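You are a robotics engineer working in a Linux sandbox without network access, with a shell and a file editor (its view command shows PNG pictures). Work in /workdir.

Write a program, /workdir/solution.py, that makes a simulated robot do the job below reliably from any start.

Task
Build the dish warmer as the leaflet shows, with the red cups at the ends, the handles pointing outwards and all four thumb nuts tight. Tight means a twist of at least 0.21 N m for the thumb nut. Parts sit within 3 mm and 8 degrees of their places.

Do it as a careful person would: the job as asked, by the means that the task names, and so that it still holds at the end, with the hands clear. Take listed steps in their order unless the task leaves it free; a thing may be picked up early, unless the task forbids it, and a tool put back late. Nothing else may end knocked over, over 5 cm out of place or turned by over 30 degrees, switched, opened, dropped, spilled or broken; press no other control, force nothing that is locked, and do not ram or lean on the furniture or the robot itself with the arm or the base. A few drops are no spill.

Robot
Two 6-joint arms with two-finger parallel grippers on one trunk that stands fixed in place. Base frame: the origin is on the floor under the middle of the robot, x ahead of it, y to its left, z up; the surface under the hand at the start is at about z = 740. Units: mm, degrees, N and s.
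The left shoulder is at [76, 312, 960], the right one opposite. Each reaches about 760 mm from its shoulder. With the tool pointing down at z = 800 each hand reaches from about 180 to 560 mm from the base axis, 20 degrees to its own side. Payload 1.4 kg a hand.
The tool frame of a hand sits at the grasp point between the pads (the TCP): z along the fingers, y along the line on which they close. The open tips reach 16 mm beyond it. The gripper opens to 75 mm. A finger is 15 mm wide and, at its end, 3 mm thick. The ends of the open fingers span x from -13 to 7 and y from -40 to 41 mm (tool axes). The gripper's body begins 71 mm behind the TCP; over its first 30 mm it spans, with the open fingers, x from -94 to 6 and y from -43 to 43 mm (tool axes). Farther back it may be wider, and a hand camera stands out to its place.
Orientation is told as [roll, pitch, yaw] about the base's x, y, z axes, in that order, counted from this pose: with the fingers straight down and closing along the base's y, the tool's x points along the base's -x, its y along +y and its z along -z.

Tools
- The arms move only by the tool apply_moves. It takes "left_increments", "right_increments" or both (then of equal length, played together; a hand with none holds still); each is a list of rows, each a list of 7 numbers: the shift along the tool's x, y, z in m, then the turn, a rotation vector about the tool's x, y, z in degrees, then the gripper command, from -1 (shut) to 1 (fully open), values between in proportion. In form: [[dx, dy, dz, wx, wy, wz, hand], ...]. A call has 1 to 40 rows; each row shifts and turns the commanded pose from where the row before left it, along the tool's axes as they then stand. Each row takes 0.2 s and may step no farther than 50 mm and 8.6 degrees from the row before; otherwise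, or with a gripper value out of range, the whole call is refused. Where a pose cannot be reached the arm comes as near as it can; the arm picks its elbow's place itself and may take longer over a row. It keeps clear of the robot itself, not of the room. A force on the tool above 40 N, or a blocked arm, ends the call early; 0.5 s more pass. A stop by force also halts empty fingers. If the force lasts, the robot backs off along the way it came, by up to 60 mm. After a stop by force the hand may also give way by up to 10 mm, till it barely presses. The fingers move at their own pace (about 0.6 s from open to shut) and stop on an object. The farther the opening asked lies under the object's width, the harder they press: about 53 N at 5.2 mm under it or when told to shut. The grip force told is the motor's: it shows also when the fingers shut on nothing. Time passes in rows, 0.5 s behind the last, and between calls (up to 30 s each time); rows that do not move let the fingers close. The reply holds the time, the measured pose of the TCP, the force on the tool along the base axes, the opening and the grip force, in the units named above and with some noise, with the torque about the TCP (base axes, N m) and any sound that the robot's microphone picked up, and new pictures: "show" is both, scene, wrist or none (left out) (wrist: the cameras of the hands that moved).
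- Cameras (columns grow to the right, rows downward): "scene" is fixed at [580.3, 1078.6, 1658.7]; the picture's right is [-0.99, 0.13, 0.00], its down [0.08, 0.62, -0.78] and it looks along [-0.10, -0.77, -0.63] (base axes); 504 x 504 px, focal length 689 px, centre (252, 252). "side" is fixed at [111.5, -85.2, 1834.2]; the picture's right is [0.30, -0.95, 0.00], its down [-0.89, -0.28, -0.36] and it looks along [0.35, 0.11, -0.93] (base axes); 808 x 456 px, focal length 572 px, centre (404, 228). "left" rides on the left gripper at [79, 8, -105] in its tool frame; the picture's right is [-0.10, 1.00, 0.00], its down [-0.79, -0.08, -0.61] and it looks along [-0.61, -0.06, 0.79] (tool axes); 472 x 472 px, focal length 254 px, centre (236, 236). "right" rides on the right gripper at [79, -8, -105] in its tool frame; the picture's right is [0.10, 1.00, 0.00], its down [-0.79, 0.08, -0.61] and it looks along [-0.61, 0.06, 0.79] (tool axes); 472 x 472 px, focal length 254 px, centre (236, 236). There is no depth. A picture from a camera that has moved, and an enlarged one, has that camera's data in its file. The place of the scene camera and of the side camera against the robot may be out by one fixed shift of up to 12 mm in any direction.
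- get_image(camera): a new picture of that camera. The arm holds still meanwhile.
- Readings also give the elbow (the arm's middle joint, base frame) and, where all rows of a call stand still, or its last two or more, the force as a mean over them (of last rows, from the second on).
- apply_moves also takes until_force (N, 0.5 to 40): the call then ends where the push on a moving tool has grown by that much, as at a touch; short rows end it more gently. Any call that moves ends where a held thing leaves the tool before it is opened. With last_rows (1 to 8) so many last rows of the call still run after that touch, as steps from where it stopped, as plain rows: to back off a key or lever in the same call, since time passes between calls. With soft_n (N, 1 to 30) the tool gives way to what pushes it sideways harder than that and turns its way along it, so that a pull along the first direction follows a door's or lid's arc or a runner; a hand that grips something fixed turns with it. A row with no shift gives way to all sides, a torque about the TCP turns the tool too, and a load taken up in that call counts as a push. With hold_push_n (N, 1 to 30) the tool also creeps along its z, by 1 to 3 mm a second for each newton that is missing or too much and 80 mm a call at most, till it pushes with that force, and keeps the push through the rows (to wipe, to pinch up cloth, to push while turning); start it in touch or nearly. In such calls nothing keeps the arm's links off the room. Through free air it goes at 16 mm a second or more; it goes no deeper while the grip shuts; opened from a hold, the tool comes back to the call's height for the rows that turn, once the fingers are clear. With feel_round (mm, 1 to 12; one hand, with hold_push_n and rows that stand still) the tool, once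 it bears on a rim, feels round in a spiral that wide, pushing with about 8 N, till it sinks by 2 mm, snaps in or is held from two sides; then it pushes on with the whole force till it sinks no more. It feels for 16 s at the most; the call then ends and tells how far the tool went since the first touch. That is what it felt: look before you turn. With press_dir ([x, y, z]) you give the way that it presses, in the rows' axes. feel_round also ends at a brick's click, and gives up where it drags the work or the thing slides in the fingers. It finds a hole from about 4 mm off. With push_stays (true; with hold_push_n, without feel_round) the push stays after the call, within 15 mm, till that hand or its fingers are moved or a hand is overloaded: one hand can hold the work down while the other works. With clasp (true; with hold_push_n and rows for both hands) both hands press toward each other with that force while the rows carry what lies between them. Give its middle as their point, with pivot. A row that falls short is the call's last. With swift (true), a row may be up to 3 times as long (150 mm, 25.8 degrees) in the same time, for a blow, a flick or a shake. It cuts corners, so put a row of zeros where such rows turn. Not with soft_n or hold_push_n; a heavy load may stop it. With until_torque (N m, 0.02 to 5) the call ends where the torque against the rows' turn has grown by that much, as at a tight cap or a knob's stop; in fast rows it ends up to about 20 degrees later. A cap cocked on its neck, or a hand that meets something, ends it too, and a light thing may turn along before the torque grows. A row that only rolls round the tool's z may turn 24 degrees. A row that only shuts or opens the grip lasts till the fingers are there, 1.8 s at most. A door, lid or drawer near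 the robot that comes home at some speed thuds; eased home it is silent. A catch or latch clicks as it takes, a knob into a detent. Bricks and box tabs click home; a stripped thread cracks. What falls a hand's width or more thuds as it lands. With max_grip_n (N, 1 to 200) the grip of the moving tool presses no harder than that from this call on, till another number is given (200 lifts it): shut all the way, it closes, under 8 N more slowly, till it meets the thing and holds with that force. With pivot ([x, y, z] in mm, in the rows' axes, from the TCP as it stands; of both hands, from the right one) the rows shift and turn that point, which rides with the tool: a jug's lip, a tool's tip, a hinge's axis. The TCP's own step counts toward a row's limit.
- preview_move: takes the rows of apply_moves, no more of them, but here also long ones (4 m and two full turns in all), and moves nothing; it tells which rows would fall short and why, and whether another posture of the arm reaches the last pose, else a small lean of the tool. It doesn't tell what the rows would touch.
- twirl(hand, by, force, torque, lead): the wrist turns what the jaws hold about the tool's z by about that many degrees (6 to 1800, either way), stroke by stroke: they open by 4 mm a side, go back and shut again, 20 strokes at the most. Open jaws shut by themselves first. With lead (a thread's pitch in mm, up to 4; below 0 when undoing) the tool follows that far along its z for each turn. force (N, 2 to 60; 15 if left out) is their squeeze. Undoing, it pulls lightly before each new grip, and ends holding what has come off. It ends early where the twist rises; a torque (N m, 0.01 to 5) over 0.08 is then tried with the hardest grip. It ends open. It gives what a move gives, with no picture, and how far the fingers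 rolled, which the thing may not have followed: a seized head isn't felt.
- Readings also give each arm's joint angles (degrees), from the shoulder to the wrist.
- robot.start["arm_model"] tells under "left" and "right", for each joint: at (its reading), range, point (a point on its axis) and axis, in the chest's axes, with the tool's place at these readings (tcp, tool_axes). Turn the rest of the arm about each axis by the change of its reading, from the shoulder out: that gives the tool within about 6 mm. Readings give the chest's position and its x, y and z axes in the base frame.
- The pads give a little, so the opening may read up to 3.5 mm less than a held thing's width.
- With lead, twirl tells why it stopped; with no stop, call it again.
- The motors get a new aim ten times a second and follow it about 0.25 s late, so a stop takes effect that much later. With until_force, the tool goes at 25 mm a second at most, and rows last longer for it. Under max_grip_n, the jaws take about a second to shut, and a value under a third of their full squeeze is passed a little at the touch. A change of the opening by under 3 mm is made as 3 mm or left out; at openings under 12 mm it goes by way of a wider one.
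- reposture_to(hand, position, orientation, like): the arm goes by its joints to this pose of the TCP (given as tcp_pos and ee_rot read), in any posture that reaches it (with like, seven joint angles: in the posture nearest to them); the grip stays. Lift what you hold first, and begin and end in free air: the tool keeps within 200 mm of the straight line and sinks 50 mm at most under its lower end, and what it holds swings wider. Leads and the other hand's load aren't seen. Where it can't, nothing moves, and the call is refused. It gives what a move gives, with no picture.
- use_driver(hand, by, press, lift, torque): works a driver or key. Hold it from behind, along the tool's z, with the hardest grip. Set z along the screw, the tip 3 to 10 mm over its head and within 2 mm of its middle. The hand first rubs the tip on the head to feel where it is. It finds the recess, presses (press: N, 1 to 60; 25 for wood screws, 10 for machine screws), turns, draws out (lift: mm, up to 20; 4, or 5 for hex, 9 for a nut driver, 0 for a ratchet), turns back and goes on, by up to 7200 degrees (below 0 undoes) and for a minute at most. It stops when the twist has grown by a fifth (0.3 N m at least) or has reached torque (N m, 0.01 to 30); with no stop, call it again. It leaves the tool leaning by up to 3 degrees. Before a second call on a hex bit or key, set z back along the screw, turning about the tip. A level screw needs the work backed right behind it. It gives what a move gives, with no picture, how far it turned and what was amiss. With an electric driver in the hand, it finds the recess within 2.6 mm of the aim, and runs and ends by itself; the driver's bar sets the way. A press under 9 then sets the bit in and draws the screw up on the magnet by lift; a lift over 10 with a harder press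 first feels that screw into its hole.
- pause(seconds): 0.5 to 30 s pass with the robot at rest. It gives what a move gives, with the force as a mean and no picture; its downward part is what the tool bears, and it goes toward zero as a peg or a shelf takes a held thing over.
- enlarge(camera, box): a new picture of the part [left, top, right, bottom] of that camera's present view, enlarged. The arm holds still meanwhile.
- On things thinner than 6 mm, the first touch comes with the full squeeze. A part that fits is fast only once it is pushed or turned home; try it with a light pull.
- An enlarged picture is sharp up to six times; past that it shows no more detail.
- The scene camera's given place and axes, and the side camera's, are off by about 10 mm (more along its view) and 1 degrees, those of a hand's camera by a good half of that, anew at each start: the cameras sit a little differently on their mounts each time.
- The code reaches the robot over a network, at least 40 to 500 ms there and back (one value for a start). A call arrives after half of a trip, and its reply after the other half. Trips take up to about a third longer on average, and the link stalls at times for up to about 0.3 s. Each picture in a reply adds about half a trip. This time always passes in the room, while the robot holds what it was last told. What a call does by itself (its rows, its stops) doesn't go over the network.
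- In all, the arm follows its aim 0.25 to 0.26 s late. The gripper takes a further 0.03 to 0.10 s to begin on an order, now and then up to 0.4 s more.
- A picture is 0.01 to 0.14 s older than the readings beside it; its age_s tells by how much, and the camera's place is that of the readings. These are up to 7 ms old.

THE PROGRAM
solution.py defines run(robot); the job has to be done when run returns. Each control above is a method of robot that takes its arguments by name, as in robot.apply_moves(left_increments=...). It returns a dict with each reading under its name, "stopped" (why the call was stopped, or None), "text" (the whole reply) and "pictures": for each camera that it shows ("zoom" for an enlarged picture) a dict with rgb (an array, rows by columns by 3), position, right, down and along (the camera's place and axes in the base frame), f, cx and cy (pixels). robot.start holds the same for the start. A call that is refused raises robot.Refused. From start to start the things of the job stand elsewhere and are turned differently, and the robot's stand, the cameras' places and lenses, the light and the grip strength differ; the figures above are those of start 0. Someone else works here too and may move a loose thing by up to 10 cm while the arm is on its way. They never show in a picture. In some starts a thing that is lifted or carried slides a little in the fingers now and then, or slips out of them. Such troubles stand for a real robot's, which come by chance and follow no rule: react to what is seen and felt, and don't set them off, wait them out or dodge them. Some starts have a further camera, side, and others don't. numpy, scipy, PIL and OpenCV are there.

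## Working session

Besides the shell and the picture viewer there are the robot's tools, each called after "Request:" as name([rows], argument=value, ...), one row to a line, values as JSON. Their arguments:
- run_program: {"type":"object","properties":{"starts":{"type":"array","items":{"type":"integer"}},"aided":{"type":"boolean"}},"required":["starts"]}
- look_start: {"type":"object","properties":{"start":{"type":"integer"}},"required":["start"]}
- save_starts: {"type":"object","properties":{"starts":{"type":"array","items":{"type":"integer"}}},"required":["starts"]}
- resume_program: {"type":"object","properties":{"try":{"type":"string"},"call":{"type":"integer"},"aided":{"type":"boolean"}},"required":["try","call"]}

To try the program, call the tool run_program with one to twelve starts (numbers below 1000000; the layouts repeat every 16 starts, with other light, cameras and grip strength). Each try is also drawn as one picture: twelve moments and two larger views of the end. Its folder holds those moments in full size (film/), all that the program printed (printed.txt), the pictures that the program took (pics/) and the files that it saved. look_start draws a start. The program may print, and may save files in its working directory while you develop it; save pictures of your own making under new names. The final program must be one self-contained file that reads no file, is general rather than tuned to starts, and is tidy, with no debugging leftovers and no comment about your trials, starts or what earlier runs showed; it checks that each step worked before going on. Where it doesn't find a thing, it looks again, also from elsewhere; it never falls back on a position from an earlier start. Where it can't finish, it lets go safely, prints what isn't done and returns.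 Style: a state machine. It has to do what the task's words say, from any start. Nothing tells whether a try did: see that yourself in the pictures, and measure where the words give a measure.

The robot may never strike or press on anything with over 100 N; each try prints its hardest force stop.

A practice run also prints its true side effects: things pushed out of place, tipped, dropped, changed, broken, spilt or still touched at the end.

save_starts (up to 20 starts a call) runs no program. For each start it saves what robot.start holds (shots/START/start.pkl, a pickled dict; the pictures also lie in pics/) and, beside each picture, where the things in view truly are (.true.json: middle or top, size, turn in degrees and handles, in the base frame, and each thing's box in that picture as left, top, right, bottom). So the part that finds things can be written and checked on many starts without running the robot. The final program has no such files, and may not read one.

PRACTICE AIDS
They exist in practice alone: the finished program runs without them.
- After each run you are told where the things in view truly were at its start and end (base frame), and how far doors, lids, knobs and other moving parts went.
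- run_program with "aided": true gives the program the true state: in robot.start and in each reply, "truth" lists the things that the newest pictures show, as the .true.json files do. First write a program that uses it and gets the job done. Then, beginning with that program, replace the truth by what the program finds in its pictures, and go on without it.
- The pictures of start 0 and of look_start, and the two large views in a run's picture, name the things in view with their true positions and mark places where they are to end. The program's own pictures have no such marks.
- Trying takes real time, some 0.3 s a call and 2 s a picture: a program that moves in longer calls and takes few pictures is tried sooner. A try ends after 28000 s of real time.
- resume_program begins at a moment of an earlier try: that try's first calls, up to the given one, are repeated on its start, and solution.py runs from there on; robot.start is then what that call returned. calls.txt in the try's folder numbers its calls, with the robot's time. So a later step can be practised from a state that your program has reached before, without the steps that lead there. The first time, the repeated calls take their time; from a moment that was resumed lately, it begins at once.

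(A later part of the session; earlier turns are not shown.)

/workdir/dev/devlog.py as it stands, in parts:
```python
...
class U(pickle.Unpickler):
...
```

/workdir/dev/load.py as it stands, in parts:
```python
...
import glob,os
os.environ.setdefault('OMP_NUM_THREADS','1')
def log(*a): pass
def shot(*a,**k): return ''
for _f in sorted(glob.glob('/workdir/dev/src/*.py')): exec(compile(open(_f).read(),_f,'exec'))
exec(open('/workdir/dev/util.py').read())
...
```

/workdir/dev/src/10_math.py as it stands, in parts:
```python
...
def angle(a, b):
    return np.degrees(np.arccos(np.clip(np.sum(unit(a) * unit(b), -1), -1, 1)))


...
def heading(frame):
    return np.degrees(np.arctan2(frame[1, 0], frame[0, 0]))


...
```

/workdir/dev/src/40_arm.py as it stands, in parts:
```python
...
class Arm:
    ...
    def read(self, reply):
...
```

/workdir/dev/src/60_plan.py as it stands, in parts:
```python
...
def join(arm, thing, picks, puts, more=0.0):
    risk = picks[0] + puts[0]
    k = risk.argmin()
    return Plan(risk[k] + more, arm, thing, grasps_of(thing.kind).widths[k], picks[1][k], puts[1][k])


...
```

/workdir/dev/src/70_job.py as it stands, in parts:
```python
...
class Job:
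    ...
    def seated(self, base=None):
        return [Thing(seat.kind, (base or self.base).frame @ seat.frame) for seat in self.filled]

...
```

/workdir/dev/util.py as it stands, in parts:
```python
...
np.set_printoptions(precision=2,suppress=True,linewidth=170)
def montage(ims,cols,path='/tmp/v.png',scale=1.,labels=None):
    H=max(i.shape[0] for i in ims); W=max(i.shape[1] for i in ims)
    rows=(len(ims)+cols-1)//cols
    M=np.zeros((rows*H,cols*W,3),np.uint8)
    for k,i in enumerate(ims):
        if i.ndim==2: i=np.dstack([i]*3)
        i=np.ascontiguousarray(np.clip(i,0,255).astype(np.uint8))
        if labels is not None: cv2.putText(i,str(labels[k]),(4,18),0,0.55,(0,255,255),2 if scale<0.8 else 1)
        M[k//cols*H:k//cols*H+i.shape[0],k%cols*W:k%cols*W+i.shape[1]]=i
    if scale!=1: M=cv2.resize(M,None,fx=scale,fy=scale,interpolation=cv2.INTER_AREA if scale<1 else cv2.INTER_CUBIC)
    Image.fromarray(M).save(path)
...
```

```bash
cd /workdir; cat dev/src/27_hand.py dev/src/20_shape.py dev/src/45_calib.py
```

```text
# A finger at some places along the tool's z: how far it reaches to -x, and how thick it is.
FINGER = np.array([(-71.0, -94.0, 15.0), (-47.0, -64.0, 23.0), (-11.6, -30.0, 7.5), (16.0, -6.0, 2.7)])
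FINGER_BACK = 6.3


def hand_screens(opening):
    """The solids of a hand that block the sight of its own camera, in the tool's frame."""
    pieces = [corners((-100, -55, -200), (8, 55, -64))]
    for s, k in itertools.product((-1, 1), range(3)):
        pieces.append([(x, s * (opening / 2 + y), z + 0.8) for z, far, thick in FINGER[k:k + 2]
                       for x, y in ((FINGER_BACK + 0.8, -0.8), (FINGER_BACK + 0.8, thick + 0.8),
                                    (far - 0.8, -0.8), (far - 0.8, 3))])
    return np.array([hull(piece) for piece in pieces])


@lru_cache(maxsize=None)
def hand_balls():
    """Balls that make up the shut hand, its camera and its wrist: [x, y, z, radius, finger]."""
    balls = [(79, 0, -105, 26, 0), (40, 0, -122, 16, 0), (-44, 0, -125, 48, 0), (-44, 0, -170, 66, 0)]
    balls += [(x, y, -85, 14, 0) for x in np.linspace(-83, -5, 5) for y in np.linspace(-34, 34, 4)]
    balls += [(-83, y, -60, 13, 0) for y in (-25, 0, 25)]
    for z in (14.6, 11, 7, 2, -4, -11, -19, -28, -38, -49, -61):
        far, thick = (np.interp(z, FINGER[:, 0], FINGER[:, k]) for k in (1, 2))
        radius = thick / 2
        count = int((FINGER_BACK - far) / max(5, 1.5 * radius)) + 1
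        balls += [(x, s * radius, z, radius, s) for s in (-1, 1)
                  for x in np.linspace(far + radius, FINGER_BACK - radius, count)]
    return np.array(balls)


def hand_clearance(tools, opening, solids, enough):
    """How far the hand stays from everything at each of its poses."""
    balls = hand_balls()
    apart = np.reshape(opening, (-1, 1)) / 2 * tools[:, :3, 1]
    points = place(tools, balls[:, :3]) + balls[:, 4:] * apart[:, None]
    return clearance(points, balls[:, 3], solids, enough).min(-1)

# ---------------------------------------------------------------- shapes

PLANES = 14
NOTHING = np.zeros((0, PLANES, 4))


def hull(points):
    """The convex solid round the points, as rows [n, d] with n.x + d <= 0 inside."""
    planes = np.unique(ConvexHull(points).equations.round(5) + 0.0, axis=0)
    return np.resize(planes, (PLANES, 4))


def corners(low, high):
    return np.array(list(itertools.product(*zip(low, high))), float)


def disc(radius, z, count=12):
    turn = np.arange(count) * 2 * np.pi / count
    return np.c_[radius * np.cos(turn), radius * np.sin(turn), np.full(count, z)]


def clearance(points, radii, solids, enough, floor=TABLE):
    """How far each ball stays from the solids and the table, counted up to enough."""
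    radii = np.broadcast_to(radii, points.shape[:-1])
    out = np.minimum(points[..., 2] - radii - floor, enough).ravel()
    balls = np.c_[points.reshape(-1, 3), radii.ravel()].astype(np.float32)
    box = np.c_[corners(balls[:, :3].min(0), balls[:, :3].max(0)), np.ones(8)]
    apart = (solids @ box.T > enough + radii.max()).all(2).any(1)
    for solid in solids[~apart].astype(np.float32):
        near, close, far = np.arange(len(balls)), balls, -np.inf
        for plane in solid[np.argsort(-solid[:, :3] @ balls[0, :3] - solid[:, 3])]:
            far = np.maximum(far, close @ np.append(plane[:3], np.float32(-1)) + plane[3])
            keep = far < enough
            near, close, far = near[keep], close[keep], far[keep]
            if not len(near):
                break
        out[near] = np.minimum(out[near], far)
    return out.reshape(radii.shape)


def hidden(points, eye, solids, shrink=0.0):
    """Whether a solid stands between the eye and each of the points."""
    if not len(solids) or not len(points):
        return np.zeros(len(points), bool)
    ends = solids @ np.c_[np.vstack([eye, corners(points.min(0), points.max(0))]), np.ones(9)].T
    planes = solids[~(ends > 0).all(2).any(1)].reshape(-1, 4)
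    if not len(planes):
        return np.zeros(len(points), bool)
    at_point = (points @ planes[:, :3].T + planes[:, 3] + shrink).reshape(len(points), -1, PLANES)
    slope = (planes[:, :3] @ eye + planes[:, 3] + shrink).reshape(-1, PLANES) - at_point
    cut = -at_point / np.where(slope == 0, 1e-9, slope)
    enter = np.where(slope < 0, cut, 0).max(-1)
    leave = np.where(slope >= 0, cut, 1).min(-1)
    return ((leave - enter) * np.linalg.norm(eye - points, axis=1)[:, None] > 1.5).any(-1)


class Shape:
    """A rigid thing: the edges that a camera sees of it and the convex solids that it fills."""

    def __init__(self, pitch, tolerance=0.1):
        self.pitch, self.tolerance = pitch, tolerance
        self.edges = np.zeros((0, 15))    # point, tangent, both faces, bevel, shading, weight
        self.flanks = np.zeros((0, 6))    # point on an upright axis, radius, its slope, weight
        self.solids = NOTHING
        self.skin = np.zeros((0, 3))      # the corners of the solids
        self.core = np.zeros((0, 3))      # points well inside them

    def _stations(self, length):
        count = max(1, round(length / self.pitch))
        return (np.arange(count) + 0.5) / count

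    def edge(self, points, tangent, face, other, bevel=0.0, shading=0, weight=1.0):
        """Shading is 1 where the first face looks brighter than the other, -1 where darker."""
        columns = [np.broadcast_to(v, points.shape) for v in (points, tangent, face, other)]
        rest = np.tile([bevel, shading, weight], (len(points), 1))
        self.edges = np.vstack([self.edges, np.hstack(columns + [rest])])

    def line(self, start, end, face, other, **looks):
        start, way = np.array(start, float), np.subtract(end, start)
        self.edge(start + np.outer(self._stations(np.linalg.norm(way)), way), unit(way),
                  face, other, **looks)

    def circle(self, centre, radius, face, other, **looks):
        """The faces are given by their outward and upward parts."""
        out = disc(1, 0, max(12, len(self._stations(2 * np.pi * radius))))
        self.edge(centre + radius * out, np.cross(Z, out), unit(face[0] * out + face[1] * Z),
                  unit(other[0] * out + other[1] * Z), **looks)

    def flank(self, foot, radius, top, top_radius, weight=1.0):
        """The smooth side of an upright cone or cylinder."""
        height = top - foot[2]
        self.flanks = np.vstack([self.flanks] + [
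            [*(foot + s * height * Z), radius + s * (top_radius - radius),
             (top_radius - radius) / height, weight] for s in self._stations(height)])

    def solid(self, points):
        self.solids = np.concatenate([self.solids, hull(points)[None]])
        self.skin = np.vstack([self.skin, points])
        middle = np.mean(points, 0)
        self.core = np.vstack([self.core, middle, middle + 0.7 * (points[::len(points) // 8] - middle)])

    def drum(self, centre, radius, low, high, top_radius=None):
        self.solid(np.vstack([disc(radius, low), disc(top_radius or radius, high)]) + centre)

    def bar(self, low, high, bevel, along=(0, 1, 2), **looks):
        """A box, with its edges along the given axes."""
        self.solid(corners(low, high))
        for axis in along:
            b, c = (axis + 1) % 3, (axis + 2) % 3
            for sb, sc in itertools.product((-1, 1), repeat=2):
                start = np.array(low, float)
                start[b], start[c] = (high if sb > 0 else low)[b], (high if sc > 0 else low)[c]
                end = start.copy()
                start[axis], end[axis] = low[axis] + bevel, high[axis] - bevel
                self.line(start, end, sb * np.eye(3)[b], sc * np.eye(3)[c], bevel=bevel, **looks)

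    def carrying(self, things):
        """This shape, in sight of which the things stand upright where their frames say."""
        shape = copy(self)
        for thing in things:
            edges, flanks = thing.kind.shape.edges.copy(), thing.kind.shape.flanks.copy()
            edges[:, :12] = edges[:, :12] @ np.kron(np.eye(4), thing.frame[:3, :3].T)
            edges[:, :3] += thing.frame[:3, 3]
            flanks[:, :3] += thing.frame[:3, 3]
            shape.edges, shape.flanks = np.vstack([shape.edges, edges]), np.vstack([shape.flanks, flanks])
            shape.solids = np.concatenate([shape.solids, thing.solids])
        return shape

    @cached_property
    def patches(self):
        """Points on the surface, a little way in from its edges, and their normals."""
        point, a, b = self.edges[:, :3], self.edges[:, 6:9], self.edges[:, 9:12]
        inset, cosine = 1.6 + self.edges[:, 12:13], np.sum(a * b, 1, keepdims=True)
        crease = cosine[:, 0] < 0.9
        out = disc(1, 0)
        flank = self.flanks[:, None, :3] + self.flanks[:, None, 3:4] * out
        return (np.vstack([(point + inset * unit(cosine * a - b))[crease],
                           (point + inset * unit(cosine * b - a))[crease], *flank]),
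                np.vstack([a[crease], b[crease], np.tile(out, (len(flank), 1))]))

    def solids_at(self, frame):
        return self.solids @ inv(frame)

    def outline(self, frame, eye):
        """Points, tangents, brighter sides and weights (0 if turned away) of all the edges."""
        eye = place(inv(frame), eye)
        point, tangent, a, b = (self.edges[:, k:k + 3] for k in range(0, 12, 3))
        bevel, shading, weight = self.edges[:, 12:13], self.edges[:, 13:14], self.edges[:, 14]
        core = point - bevel * (a + b)
        sight = unit(eye - core)
        fa, fb = np.sum(a * sight, 1), np.sum(b * sight, 1)
        crease = (fa > 0) & (fb > 0)
        normal = unit(np.where(crease[:, None], a + b, abs(fb)[:, None] * a + abs(fa)[:, None] * b))
        point = core + bevel * normal
        side = np.cross(tangent, sight)
        first = np.where(fa > 0, np.sum(side * (np.sum(a * b, 1)[:, None] * a - b), 1),
                         np.sum(side * b, 1))
        bright = shading * np.sign(first)[:, None] * side
        weight = weight * (np.maximum(fa, fb) > 0.12) * np.where(
            crease, (np.minimum(fa, fb) > 0.06) / (1 + bevel[:, 0] ** 2), 1)

        centre, radius, slope = self.flanks[:, :3], self.flanks[:, 3], self.flanks[:, 4]
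        away = eye - centre
        cosine = (radius + slope * away[:, 2]) / np.maximum(np.hypot(away[:, 0], away[:, 1]), 1e-6)
        turn = np.arctan2(away[:, 1], away[:, 0]) + np.outer([1, -1], np.arccos(cosine.clip(-1, 1)))
        out = np.stack([np.cos(turn), np.sin(turn), 0 * turn], -1)
        point = np.vstack([point, *(centre + radius[:, None] * out)])
        tangent = np.vstack([tangent, *unit(slope[:, None] * out + Z)])
        bright = np.vstack([bright, *(0 * out)])
        weight = np.r_[weight, np.tile(self.flanks[:, 5] * (abs(cosine) < 0.95), 2)]
        rotation = frame[:3, :3].T
        return place(frame, point), tangent @ rotation, bright @ rotation, weight


# ---------------------------------------------------------------- calibration

def whitener(fitted, eye, slack):
    """Turns the error of a fitted pose into standard deviations."""
    return np.linalg.inv(np.linalg.cholesky(blur_of(fitted, eye, slack)))


class Calibration:
    """Finds the arms' errors from what each camera sees of its fingers and of the base."""

    EXPECTED = np.array([2.0] * 6 + [3, 3, 3, 0.7, 1.2, 0.7] + [7, 6, 8, 0.5, 0.5, 0.5])

    def __init__(self, arms):
        self.arms = arms
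        self.fingers, self.sightings = {arm: [] for arm in arms}, {arm: [] for arm in arms}
        self.places = []    # x, y and heading of the base wherever it has stood

    def add_fingers(self, arm, fitted):
        slack = spread(0.1, 0.1, 0.03, 0.03)
        self.fingers[arm].append((fitted.frame, whitener(fitted, arm.given_mount[:3, 3], slack)))

    def add_place(self, frame):
        self.places.append([*frame[:2, 3], heading(frame)])

    def add_sighting(self, arm, view, fitted):
        white = whitener(fitted, view.eye, spread(0.4, 0.4, 0.12, 0.12))
        self.sightings[arm].append((arm.joints, view.camera, fitted.frame, white, len(self.places) - 1))

    @staticmethod
    def frames(places):
        places = np.reshape(places, (-1, 3))
        return shifted(spin(places[:, 2]), np.c_[places[:, :2], np.full(len(places), TABLE)])

    def residuals(self, values):
        out = [np.ravel(values[36:] - np.ravel(self.places)) / 100]
        for arm, errors in zip(self.arms, values[:36].reshape(2, 18)):
            out.append(errors / self.EXPECTED)
            tool = arm.given_mount @ inv(nudged(arm.given_mount, errors[12:]))
            out += [white @ gap(frame, tool) for frame, white in self.fingers[arm]]
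            if self.sightings[arm]:
                joints, camera, frame, white, index = map(np.array, zip(*self.sightings[arm]))
                base = camera @ inv(arm.camera_at(joints, errors)) @ self.frames(values[36:])[index]
                out.append(np.ravel(white @ gap(frame, base)[..., None]))
        return np.concatenate(out)

    def solve(self):
        """Corrects the arms and gives the pose of the base where it now stands."""
        start = np.concatenate([arm.errors for arm in self.arms] + self.places)
        values = least_squares(self.residuals, start, max_nfev=4).x
        values = least_squares(self.residuals, values, loss="soft_l1", f_scale=3, max_nfev=4).x
        for arm, errors in zip(self.arms, values[:36].reshape(2, 18)):
            arm.errors = errors
        self.places = values[36:].reshape(-1, 3).tolist()
        return self.frames(self.places)[-1] if self.places else None
```

```bash
cd /workdir; cat > dev/st.py <<'EOF'
"""load a state pickle with the current dev build: exec(open('/workdir/dev/st.py').read()); job=state('036_start39',64)"""
import os,sys
os.environ.setdefault('OMP_NUM_THREADS','1')
os.makedirs('/tmp/scratch',exist_ok=True); os.chdir('/tmp/scratch')
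import glob
_src=''.join(open(f).read() for f in sorted(glob.glob('/workdir/dev/src/*.py')))
_src='\n'.join(l for l in _src.split('\n') if not l.endswith('#final'))+open('/workdir/dev/devlog.py').read()
open('/tmp/scratch/sol.py','w').write(_src)
exec(compile(_src,'/tmp/scratch/sol.py','exec'))
class Rb:
    class Refused(Exception): pass
DEV['robot']=Rb
def state(run,n):
    return U(open('/workdir/runs/%s/state%04d.pkl'%(run,n),'rb')).load()[0]
def listing(job):
    print('base',job.base.frame[:3,3].round(),round(heading(job.base.frame)))
    for t in job.loose: print(' ',t.kind.name,round(t.merit,2),t.frame[:3,3].round(),'tilt',round(angle(t.frame[:3,2],Z)),'head',round(heading(t.frame)), t.frame[:3,2].round(2))
def topview(job,name='/tmp/v.png',extra=()):
    im=np.full((760,1500,3),255,np.uint8)
    def px(p): return np.c_[750-p[:,1],900-p[:,0]].astype(np.int32)
    for t,c in [(t,(90,90,90)) for t in [job.base,*job.seated(),*job.loose]]+[(t,(0,0,255)) for t in extra]:
        sk=t.skin; n=0
        for s in t.solids:
            d=(np.c_[sk,np.ones(len(sk))]@s.T).max(1); p=sk[d<0.01]
            if len(p)>2: cv2.polylines(im,[cv2.convexHull(px(p))],True,c,1)
    for x in range(200,900,100): cv2.putText(im,str(x),(0,900-x),0,.4,(0,0,0))
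    for y in range(-700,701,100): cv2.putText(im,str(y),(750-y,750),0,.4,(0,0,0))
    cv2.imwrite(name,im)
EOF
cat > /tmp/a.py <<'EOF'
exec(open('/workdir/dev/st.py').read())
job=state('036_start39',64); listing(job); topview(job)
EOF
python3 /tmp/a.py
```

```text
base [ 490. -152.  740.] -89
  snuffer 0.84 [ 505. -446.  760.] tilt 0 head 0 [-0.  0.  1.]
  tea light 0.84 [466. 275. 756.] tilt 0 head 0 [ 0. -0.  1.]
  thumb nut 0.82 [ 517. -550.  755.] tilt 0 head 0 [ 0. -0.  1.]
  thumb nut 0.82 [ 447. -376.  755.] tilt 0 head 0 [ 0. -0.  1.]
  thumb nut 0.82 [ 429. -535.  755.] tilt 0 head 0 [ 0. -0.  1.]
  red cup 0.79 [451. 131. 753.] tilt 0 head 0 [-0. -0.  1.]
  tea light 0.79 [530. 292. 756.] tilt 0 head 0 [0. 0. 1.]
  tea light 0.79 [537.  83. 756.] tilt 0 head 0 [ 0. -0.  1.]
  pillar 0.78 [573. 262. 776.] tilt 0 head 0 [ 0. -0.  1.]
  pillar 0.77 [642. 198. 768.] tilt 0 head 0 [-0. -0.  1.]
  blue cup 0.76 [448. 340. 750.] tilt 13 head 1 [-0.    0.23  0.97]
  board 0.76 [519. 186. 748.] tilt 0 head 0 [-0.  0.  1.]
  red cup 0.75 [361. 209. 750.] tilt 0 head 0 [-0.  0.  1.]
  handle 0.74 [ 610. -537.  754.] tilt 9 head 16 [0.15 0.   0.99]
  pillar 0.74 [509. 203. 776.] tilt 0 head 0 [ 0. -0.  1.]
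  thumb nut 0.73 [ 448. -436.  755.] tilt 0 head 0 [-0.  0.  1.]
  blue cup 0.72 [377. 103. 750.] tilt 0 head 0 [ 0. -0.  1.]
  tea light 0.72 [530. 151. 756.] tilt 0 head 0 [ 0. -0.  1.]
  handle 0.72 [ 554. -366.  753.] tilt 0 head -90 [-0.  0.  1.]
  pillar 0.71 [634. 116. 768.] tilt 0 head 0 [ 0. -0.  1.]
  grid 0.64 [ 644. -151.  746.] tilt 0 head 91 [-0.  0.  1.]
  board 0.61 [ 522. -467.  748.] tilt 0 head 0 [-0.  0.  1.]
```

View /tmp/v.png

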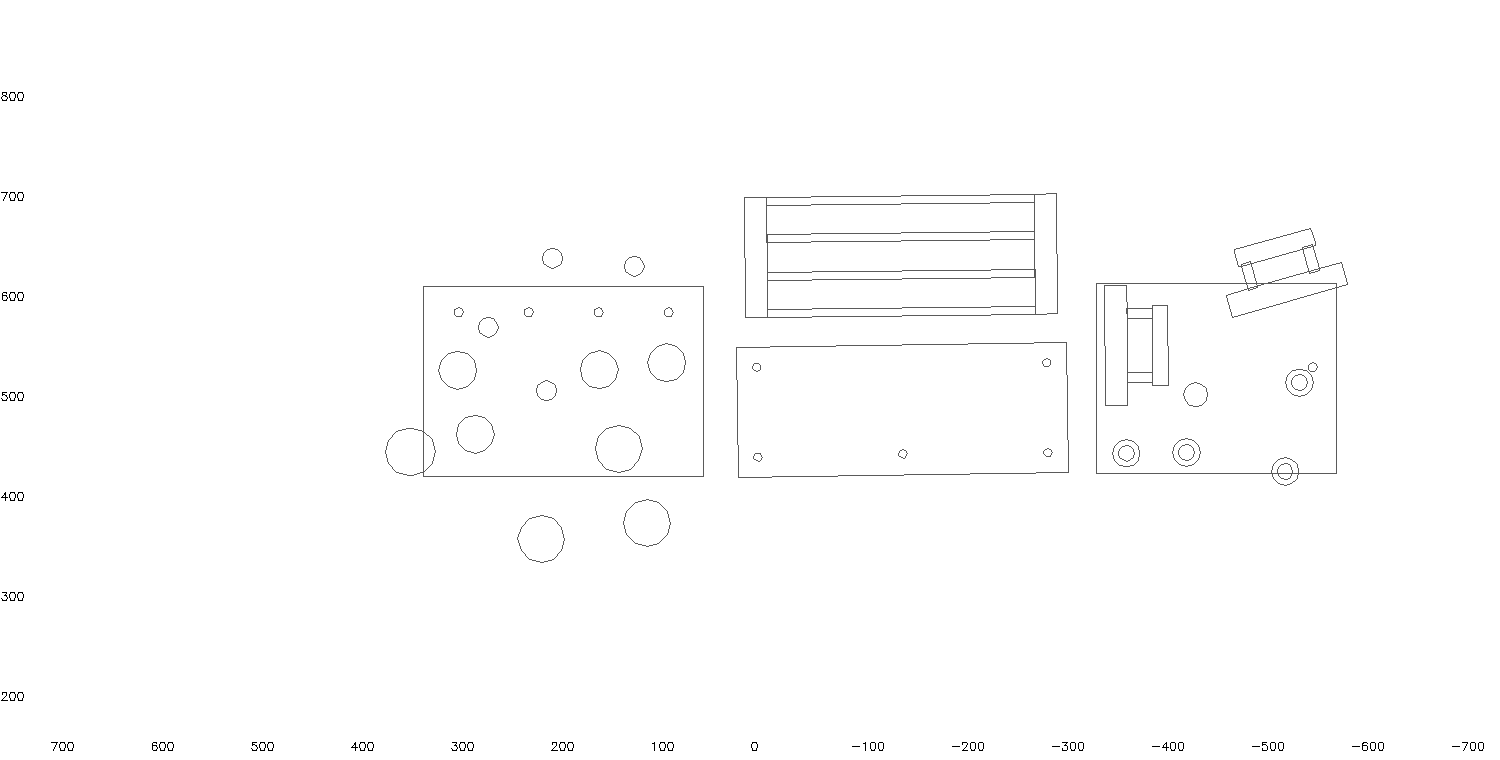

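View /workdir/runs/036_start39/film.png

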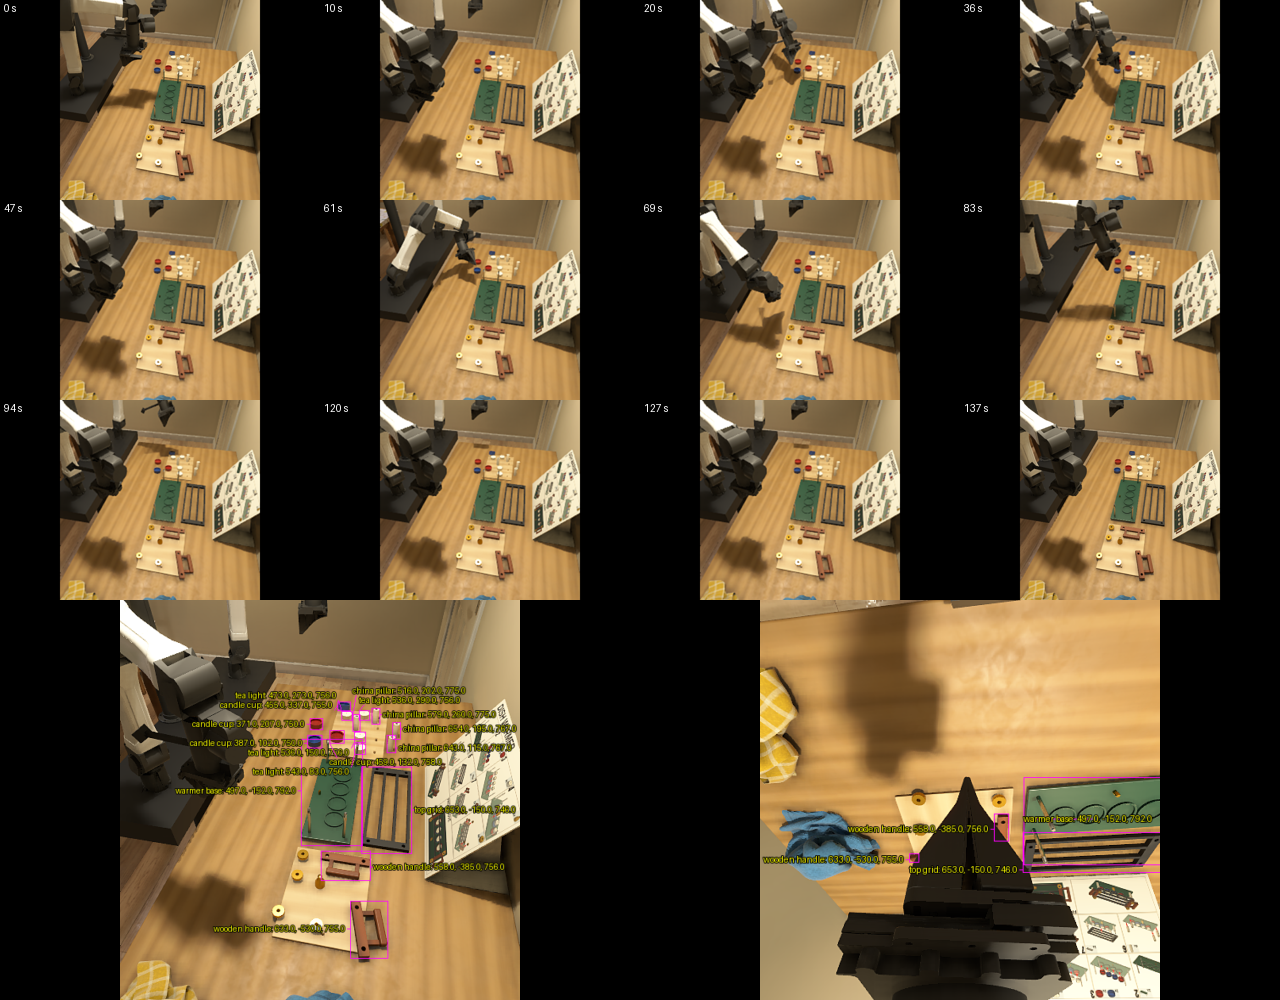

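```bash
cd /workdir; cat > /tmp/a.py <<'EOF'
exec(open('/workdir/dev/st.py').read())
job=state('036_start43',263); listing(job); topview(job)
EOF
python3 /tmp/a.py; grep -nE "SETBACK|CRASH|plan |haul|grid risk|searched|found snuffer" runs/036_start43/log.txt | tail -32; echo; grep -nE "SETBACK|CRASH|plan |haul|grid risk|searched" runs/036_start38/log.txt | tail -42
```

```text
base [349. -19. 740.] -89
  thumb nut 0.85 [ 444. -347.  755.] tilt 0 head 0 [0. 0. 1.]
  thumb nut 0.84 [ 445. -287.  755.] tilt 0 head 0 [0. 0. 1.]
  thumb nut 0.83 [ 443. -407.  755.] tilt 0 head 0 [ 0. -0.  1.]
  thumb nut 0.82 [ 423. -480.  755.] tilt 0 head 0 [0. 0. 1.]
  handle 0.81 [ 550. -371.  753.] tilt 0 head -91 [-0.  0.  1.]
  handle 0.81 [ 551. -308.  753.] tilt 0 head 94 [-0.  0.  1.]
  pillar 0.8 [601. 103. 750.] tilt 90 head 151 [ 0.49  0.87 -0.  ]
  grid 0.78 [657. -75. 746.] tilt 0 head 87 [-0.  0.  1.]
  pillar 0.73 [603. 308. 776.] tilt 0 head 0 [0. 0. 1.]
  board 0.73 [ 518. -378.  748.] tilt 0 head 0 [-0.  0.  1.]
  pillar 0.71 [577. 186. 776.] tilt 0 head 0 [-0. -0.  1.]
  pillar 0.7 [670. 381. 750.] tilt 90 head 89 [ 1.   -0.02  0.  ]
  board 0.7 [536. 274. 748.] tilt 0 head -1 [0. 0. 1.]
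431:  searched snuffer [(np.float64(0.72), array([ 597., -524.,  754.]), 89)]
433:  searched snuffer [(np.float64(0.75), array([ 598., -526.,  754.]), 89)]
435:  plan snuffer left inf direct [ 598. -526.  752.] lean 90/0 put [305. -19. 779.]
436:SETBACK the snuffer cannot be reached
441:  searched snuffer [(np.float64(0.74), array([ 598., -526.,  756.]), 88)]
443:  searched snuffer [(np.float64(0.79), array([ 598., -525.,  755.]), 89)]
445:  plan snuffer left inf direct [ 598. -525.  752.] lean 90/0 put [305. -19. 779.]
446:SETBACK the snuffer cannot be reached
451:  searched snuffer [(np.float64(0.72), array([ 598., -527.,  753.]), 89)]
453:  searched snuffer [(np.float64(0.78), array([ 598., -527.,  754.]), 89)]
455:  plan snuffer left inf direct [ 598. -527.  752.] lean 90/0 put [305. -19. 779.]
456:SETBACK the snuffer cannot be reached
461:  searched snuffer [(np.float64(0.74), array([ 597., -527.,  755.]), 88)]
463:  searched snuffer [(np.float64(0.82), array([ 597., -526.,  754.]), 88)]
465:  plan snuffer left inf direct [ 597. -526.  752.] lean 90/0 put [305. -19. 779.]
466:SETBACK the snuffer cannot be reached
471:  searched snuffer [(np.float64(0.69), array([ 597., -527.,  753.]), 89)]
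473:  searched snuffer [(np.float64(0.76), array([ 597., -527.,  753.]), 89)]
475:  plan snuffer left inf direct [ 597. -527.  752.] lean 90/0 put [305. -19. 779.]
476:SETBACK the snuffer cannot be reached
481:  searched snuffer [(np.float64(0.76), array([ 597., -528.,  756.]), 87)]
483:  searched snuffer [(np.float64(0.81), array([ 599., -526.,  755.]), 89)]
485:  plan snuffer left inf direct [ 599. -526.  752.] lean 90/0 put [305. -19. 779.]
486:SETBACK the snuffer cannot be reached
491:  searched snuffer [(np.float64(0.71), array([ 597., -524.,  754.]), 89)]
493:  searched snuffer [(np.float64(0.79), array([ 599., -526.,  754.]), 89)]
495:  plan snuffer left inf direct [ 599. -526.  752.] lean 90/0 put [305. -19. 779.]
496:SETBACK the snuffer cannot be reached
501:  searched snuffer [(np.float64(0.7), array([ 598., -526.,  752.]), 89)]
503:  searched snuffer [(np.float64(0.77), array([ 598., -527.,  752.]), 89)]
505:  plan snuffer left inf direct [ 598. -527.  752.] lean 90/0 put [305. -19. 779.]
506:SETBACK the snuffer cannot be reached

214:  plan red cup left 0.05 direct [455. 263. 752.] lean 0/0 put [341. -94. 780.]
249:  plan tea light left 0.14 direct [489. 406. 756.] lean 0/0 put [342.  86. 793.]
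289:  plan tea light left 0.14 direct [525. 335. 756.] lean 0/0 put [344.  27. 793.]
324:  plan tea light left 0.14 direct [527. 265. 756.] lean 0/0 put [342. -34. 793.]
358:  plan tea light left 0.15 direct [529. 194. 756.] lean 0/0 put [342. -93. 793.]
399:  plan snuffer right 0.09 direct [ 516. -464.  760.] lean 0/0 put [285.  -4. 776.]
443:  plan pillar left 0.08 direct [632. 246. 768.] lean 30/30 put [378. 146. 799.]
493:  plan pillar left 0.17 direct [535. 474. 750.] lean 38/53 put [292. 152. 796.]
527:SETBACK the pillar does not sit right
532:  searched pillar [(np.float64(0.62), array([290., 152., 776.]), 3)]
534:  searched pillar [(np.float64(0.66), array([290., 148., 778.]), 3)]
536:  plan pillar left 0.12 direct [290. 148. 778.] lean 8/7 put [284. 144. 812.]
572:  plan pillar left inf direct [568. 116. 750.] lean 90/0 put [ 375. -147.  817.]
573:SETBACK the pillar cannot be reached
578:  searched pillar []
580:  searched pillar []
582:  searched pillar [(np.float64(0.68), array([641., 338., 754.]), 90)]
584:  plan pillar left 0.18 direct [641. 338. 750.] lean 38/52 put [ 380. -139.  804.]
618:SETBACK the pillar does not sit right
624:  searched pillar []
626:  searched pillar []
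628:  searched pillar [(np.float64(0.57), array([ 683., -129.,  769.]), 94)]
630:  searched pillar [(np.float64(0.57), array([ 683., -129.,  769.]), 94)]
649:  plan pillar right 0.03 direct [ 375. -148.  777.] lean 23/23 put [ 375. -154.  798.]
685:  plan pillar left 0.35 relay [561. 126. 750.] lean 38/52 put [482. -66. 788.]
702:  plan pillar right 0.02 direct [481. -75. 768.] lean 0/0 put [ 286. -150.  798.]
746:  grid risk 0.90
750:SETBACK stopped in row 5 (left hand): the force on the tool passed its limit at 40 N (the readings are from after the stop); the commanded pose is now the measured one
755:  grid risk 0.90
758:SETBACK stopped in row 6 (left hand): the force on the tool passed its limit at 40 N (the readings are from after the stop); the commanded pose is now the measured one
763:  grid risk 0.90
765:SETBACK stopped in row 6 (left hand): the force on the tool passed its limit at 40 N (the readings are from after the stop); the commanded pose is now the measured one
770:  grid risk 0.90
772:SETBACK stopped in row 6 (left hand): the force on the tool passed its limit at 40 N (the readings are from after the stop); the commanded pose is now the measured one
775:SETBACK stopped in row 8 (left hand): the force on the tool passed its limit at 40 N (the readings are from after the stop); the commanded pose is now the measured one
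780:  grid risk 0.90
782:SETBACK stopped in row 6 (left hand): the force on the tool passed its limit at 40 N (the readings are from after the stop); the commanded pose is now the measured one
787:  grid risk 0.90
789:SETBACK stopped in row 6 (left hand): the force on the tool passed its limit at 40 N (the readings are from after the stop); the commanded pose is now the measured one
794:  grid risk 0.90
796:SETBACK stopped in row 7 (left hand): the force on the tool passed its limit at 40 N (the readings are from after the stop); the commanded pose is now the measured one
799:SETBACK stopped in row 4 (left hand): the force on the tool passed its limit at 40 N (the readings are from after the stop); the commanded pose is now the measured one
```

View /tmp/v.png

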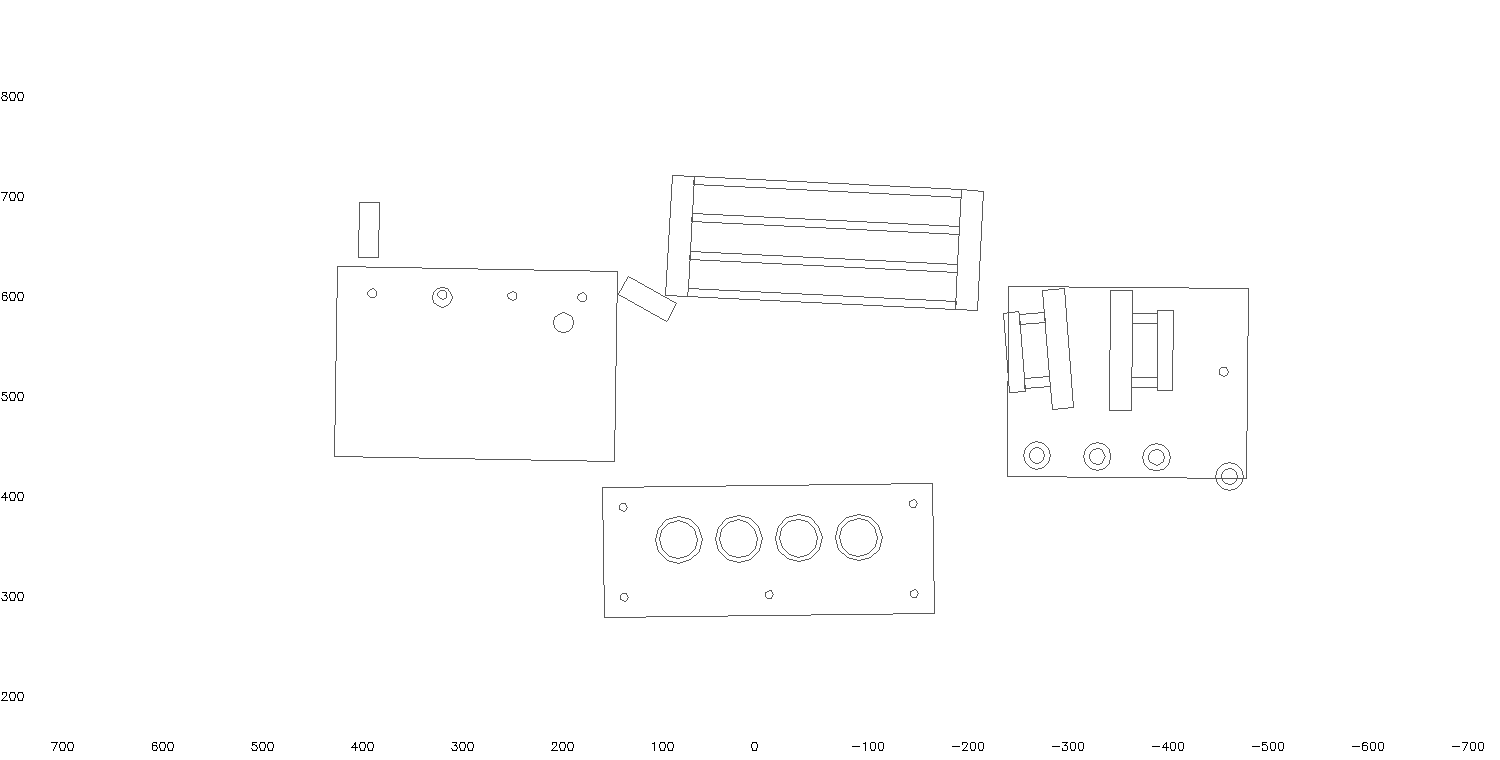

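View /workdir/runs/036_start38/film.png

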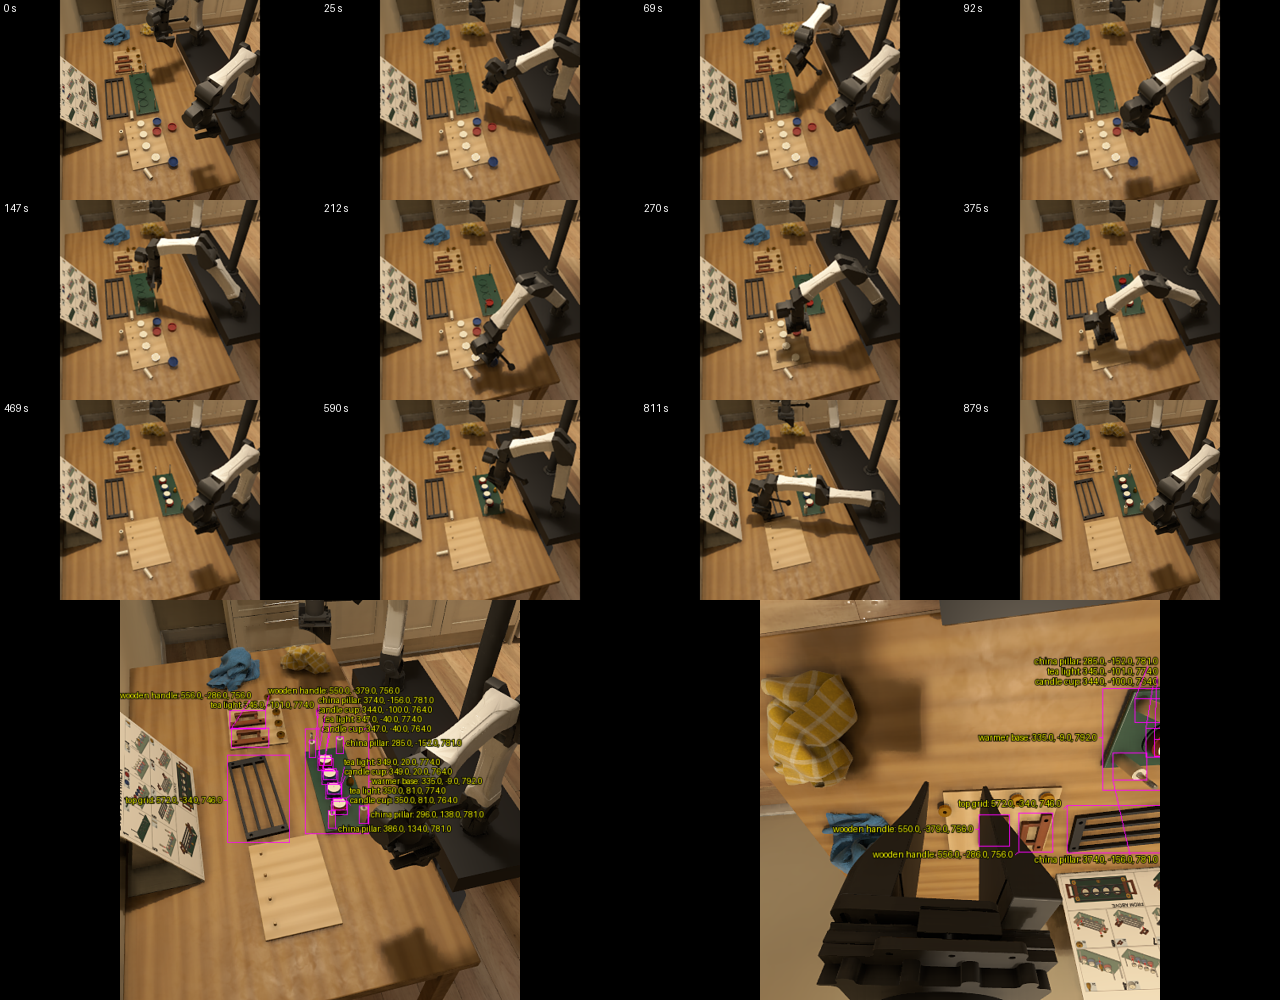

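```bash
cd /workdir; sed -n 742,800p runs/036_start38/log.txt | cut -c1-260; grep -n "found" runs/036_start38/log.txt | cut -c1-150; cat runs/036_start38/printed.txt
```

```text
  checked pillar True [ 0.61 -0.22 -0.39  0.13 -0.23 -0.  ]
== CHOOSE call 464 t 802.60 cpu 68.84
== CHOOSE call 464 t 802.60 cpu 68.84
== LIFT_GRID call 464 t 802.60 cpu 68.84
  grid risk 0.90
    right 8 free miss [-0.22 -3.36 -0.4  -0.41  0.42  0.13] lead [ 0.03 -1.43 -0.78  0.68  0.31 -0.4 ] F [0.2, 0.7, -3.2] w 27.90
    left 15 free miss [ 8.29 -6.68 10.13 -0.89 -2.58 -0.28] lead [-0.1   1.49 -0.    0.71  0.81 -0.76] F [-7.8, 2.9, 1.7] w 35.60
    !! apply_moves stopped in row 5 (left hand): the force on the tool passed its limit at 40 N (the readings are from after the stop); the commanded pose is now the measured one | right joints allow a turn about the tool's z of: [140.0, -110.0] stops so far: 
SETBACK stopped in row 5 (left hand): the force on the tool passed its limit at 40 N (the readings are from after the stop); the commanded pose is now the measured one
== RECOVER call 467 t 811.40 cpu 69.01
    left 7 touch miss [ 5.58 -0.93 21.03 -1.11 -3.21 -0.11] lead [ 0.35  3.23 -8.02  5.67  0.91 -1.02] F [3.2, -0.2, -0.8] w 43.60
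== CHOOSE call 472 t 817.60 cpu 69.03
== LIFT_GRID call 472 t 817.60 cpu 69.03
  grid risk 0.90
    right 2 free miss [ 0.19  0.64  2.79 -0.1  -0.57  0.24] lead [-0.3  -0.45  0.89  0.54 -0.68 -0.62] F [3.2, 0.7, 2.3] w 36.10
    !! apply_moves stopped in row 6 (left hand): the force on the tool passed its limit at 40 N (the readings are from after the stop); the commanded pose is now the measured one | left joints allow a turn about the tool's z of: [140.0, -100.0] stops so far: 2
SETBACK stopped in row 6 (left hand): the force on the tool passed its limit at 40 N (the readings are from after the stop); the commanded pose is now the measured one
== RECOVER call 474 t 821.60 cpu 69.16
    left 7 touch miss [ 8.31 -1.55 20.14 -1.32 -3.94  0.25] lead [ 0.34  3.86 -9.62  7.34  0.7  -0.7 ] F [8.4, -2.2, -0.9] w 43.60
== CHOOSE call 479 t 827.60 cpu 69.17
== LIFT_GRID call 479 t 827.60 cpu 69.17
  grid risk 0.90
    !! apply_moves stopped in row 6 (left hand): the force on the tool passed its limit at 40 N (the readings are from after the stop); the commanded pose is now the measured one | left joints allow a turn about the tool's z of: [140.0, -100.0] stops so far: 3
SETBACK stopped in row 6 (left hand): the force on the tool passed its limit at 40 N (the readings are from after the stop); the commanded pose is now the measured one
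== RECOVER call 480 t 830.00 cpu 69.30
    left 7 touch miss [12.12 -1.81 41.38 -1.73 -5.74  0.26] lead [ 0.39  3.73 -5.01  4.7   0.52 -0.84] F [1.3, 0.9, -1.4] w 43.60
== CHOOSE call 485 t 836.00 cpu 69.31
== LIFT_GRID call 485 t 836.00 cpu 69.31
  grid risk 0.90
    !! apply_moves stopped in row 6 (left hand): the force on the tool passed its limit at 40 N (the readings are from after the stop); the commanded pose is now the measured one | left joints allow a turn about the tool's z of: [140.0, -100.0] stops so far: 4
SETBACK stopped in row 6 (left hand): the force on the tool passed its limit at 40 N (the readings are from after the stop); the commanded pose is now the measured one
== RECOVER call 486 t 838.00 cpu 69.44
    !! apply_moves stopped in row 8 (left hand): the force on the tool passed its limit at 40 N (the readings are from after the stop); the commanded pose is now the measured one | left joints allow a turn about the tool's z of: [140.0, -100.0] stops so far: 5
SETBACK stopped in row 8 (left hand): the force on the tool passed its limit at 40 N (the readings are from after the stop); the commanded pose is now the measured one
== RECOVER call 489 t 841.90 cpu 69.45
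    left 7 touch miss [ 5.36 -0.41 20.88 -0.97 -3.1   0.29] lead [ 0.34  2.32 -5.67  4.04  0.66 -0.67] F [10.0, -3.4, 1.4] w 51.70
== CHOOSE call 494 t 847.90 cpu 69.46
== LIFT_GRID call 494 t 847.90 cpu 69.46
  grid risk 0.90
    !! apply_moves stopped in row 6 (left hand): the force on the tool passed its limit at 40 N (the readings are from after the stop); the commanded pose is now the measured one | left joints allow a turn about the tool's z of: [140.0, -100.0] stops so far: 6
SETBACK stopped in row 6 (left hand): the force on the tool passed its limit at 40 N (the readings are from after the stop); the commanded pose is now the measured one
== RECOVER call 495 t 850.00 cpu 69.59
    left 7 touch miss [ 2.35  1.82 10.51 -0.14 -1.51  0.27] lead [ 0.38  1.54 -6.43  3.8   0.46 -0.81] F [1.3, -0.8, -3.4] w 43.60
== CHOOSE call 500 t 855.80 cpu 69.60
== LIFT_GRID call 500 t 855.80 cpu 69.60
  grid risk 0.90
    !! apply_moves stopped in row 6 (left hand): the force on the tool passed its limit at 40 N (the readings are from after the stop); the commanded pose is now the measured one | left joints allow a turn about the tool's z of: [140.0, -100.0] stops so far: 7
SETBACK stopped in row 6 (left hand): the force on the tool passed its limit at 40 N (the readings are from after the stop); the commanded pose is now the measured one
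== RECOVER call 501 t 857.60 cpu 69.73
    left 7 touch miss [10.64 -2.53 43.76 -2.14 -6.56  0.08] lead [ 0.31  5.11 -7.2   6.48  0.67 -0.87] F [9.9, -4.4, 1.6] w 43.60
== CHOOSE call 506 t 863.80 cpu 69.74
== LIFT_GRID call 506 t 863.80 cpu 69.74
  grid risk 0.90
    !! apply_moves stopped in row 7 (left hand): the force on the tool passed its limit at 40 N (the readings are from after the stop); the commanded pose is now the measured one | left joints allow a turn about the tool's z of: [140.0, -100.0] stops so far: 8
SETBACK stopped in row 7 (left hand): the force on the tool passed its limit at 40 N (the readings are from after the stop); the commanded pose is now the measured one
== RECOVER call 507 t 865.80 cpu 69.88
    !! apply_moves stopped in row 4 (left hand): the force on the tool passed its limit at 40 N (the readings are from after the stop); the commanded pose is now the measured one | left joints allow a turn about the tool's z of: [140.0, -100.0] stops so far: 9
SETBACK stopped in row 4 (left hand): the force on the tool passed its limit at 40 N (the readings are from after the stop); the commanded pose is now the measured one
== GIVE_UP call 510 t 869.00 cpu 69.89
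50:  found board 0.76 [ 529. -356.  748.] tilt 0 head -2
51:  found board 0.70 [515. 299. 748.] tilt 0 head 2
52:  found thumb nut 0.87 [ 457. -263.  755.] tilt 0 head 0
53:  found snuffer 0.86 [ 516. -464.  760.] tilt 0 head 0
54:  found thumb nut 0.85 [ 454. -384.  755.] tilt 0 head -0
55:  found handle 0.83 [ 564. -256.  753.] tilt 0 head -92
56:  found thumb nut 0.83 [ 472. -473.  755.] tilt 0 head -0
57:  found handle 0.83 [ 561. -349.  753.] tilt 0 head -92
58:  found thumb nut 0.81 [ 457. -323.  755.] tilt 0 head 0
59:  found tea light 0.80 [489. 406. 756.] tilt 0 head 0
60:  found grid 0.80 [643. -43. 746.] tilt 0 head 89
61:  found tea light 0.77 [527. 265. 756.] tilt 0 head 0
62:  found pillar 0.77 [568. 116. 750.] tilt 90 head -3
63:  found tea light 0.75 [529. 194. 756.] tilt 0 head -0
64:  found pillar 0.75 [632. 246. 768.] tilt 0 head 0
65:  found pillar 0.75 [535. 474. 750.] tilt 90 head 24
66:  found blue cup 0.73 [440. 200. 752.] tilt 0 head 0
67:  found red cup 0.73 [455. 263. 752.] tilt 0 head -0
68:  found blue cup 0.73 [412. 446. 751.] tilt 16 head 0
69:  found pillar 0.72 [561. 126. 750.] tilt 90 head -2
70:  found tea light 0.71 [525. 335. 756.] tilt 0 head 0
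71:  found red cup 0.59 [362. 251. 750.] tilt 0 head 2
79:  found red cup 0.74 [365. 248. 750.] tilt 0 head 0
639:  found pillar 0.55 [ 753. -142.  750.] tilt 90 head 14
647:  found pillar 0.76 [ 375. -148.  777.] tilt 0 head -0
Not done: grid, handle, handle, thumb nut, thumb nut, thumb nut, thumb nut
```

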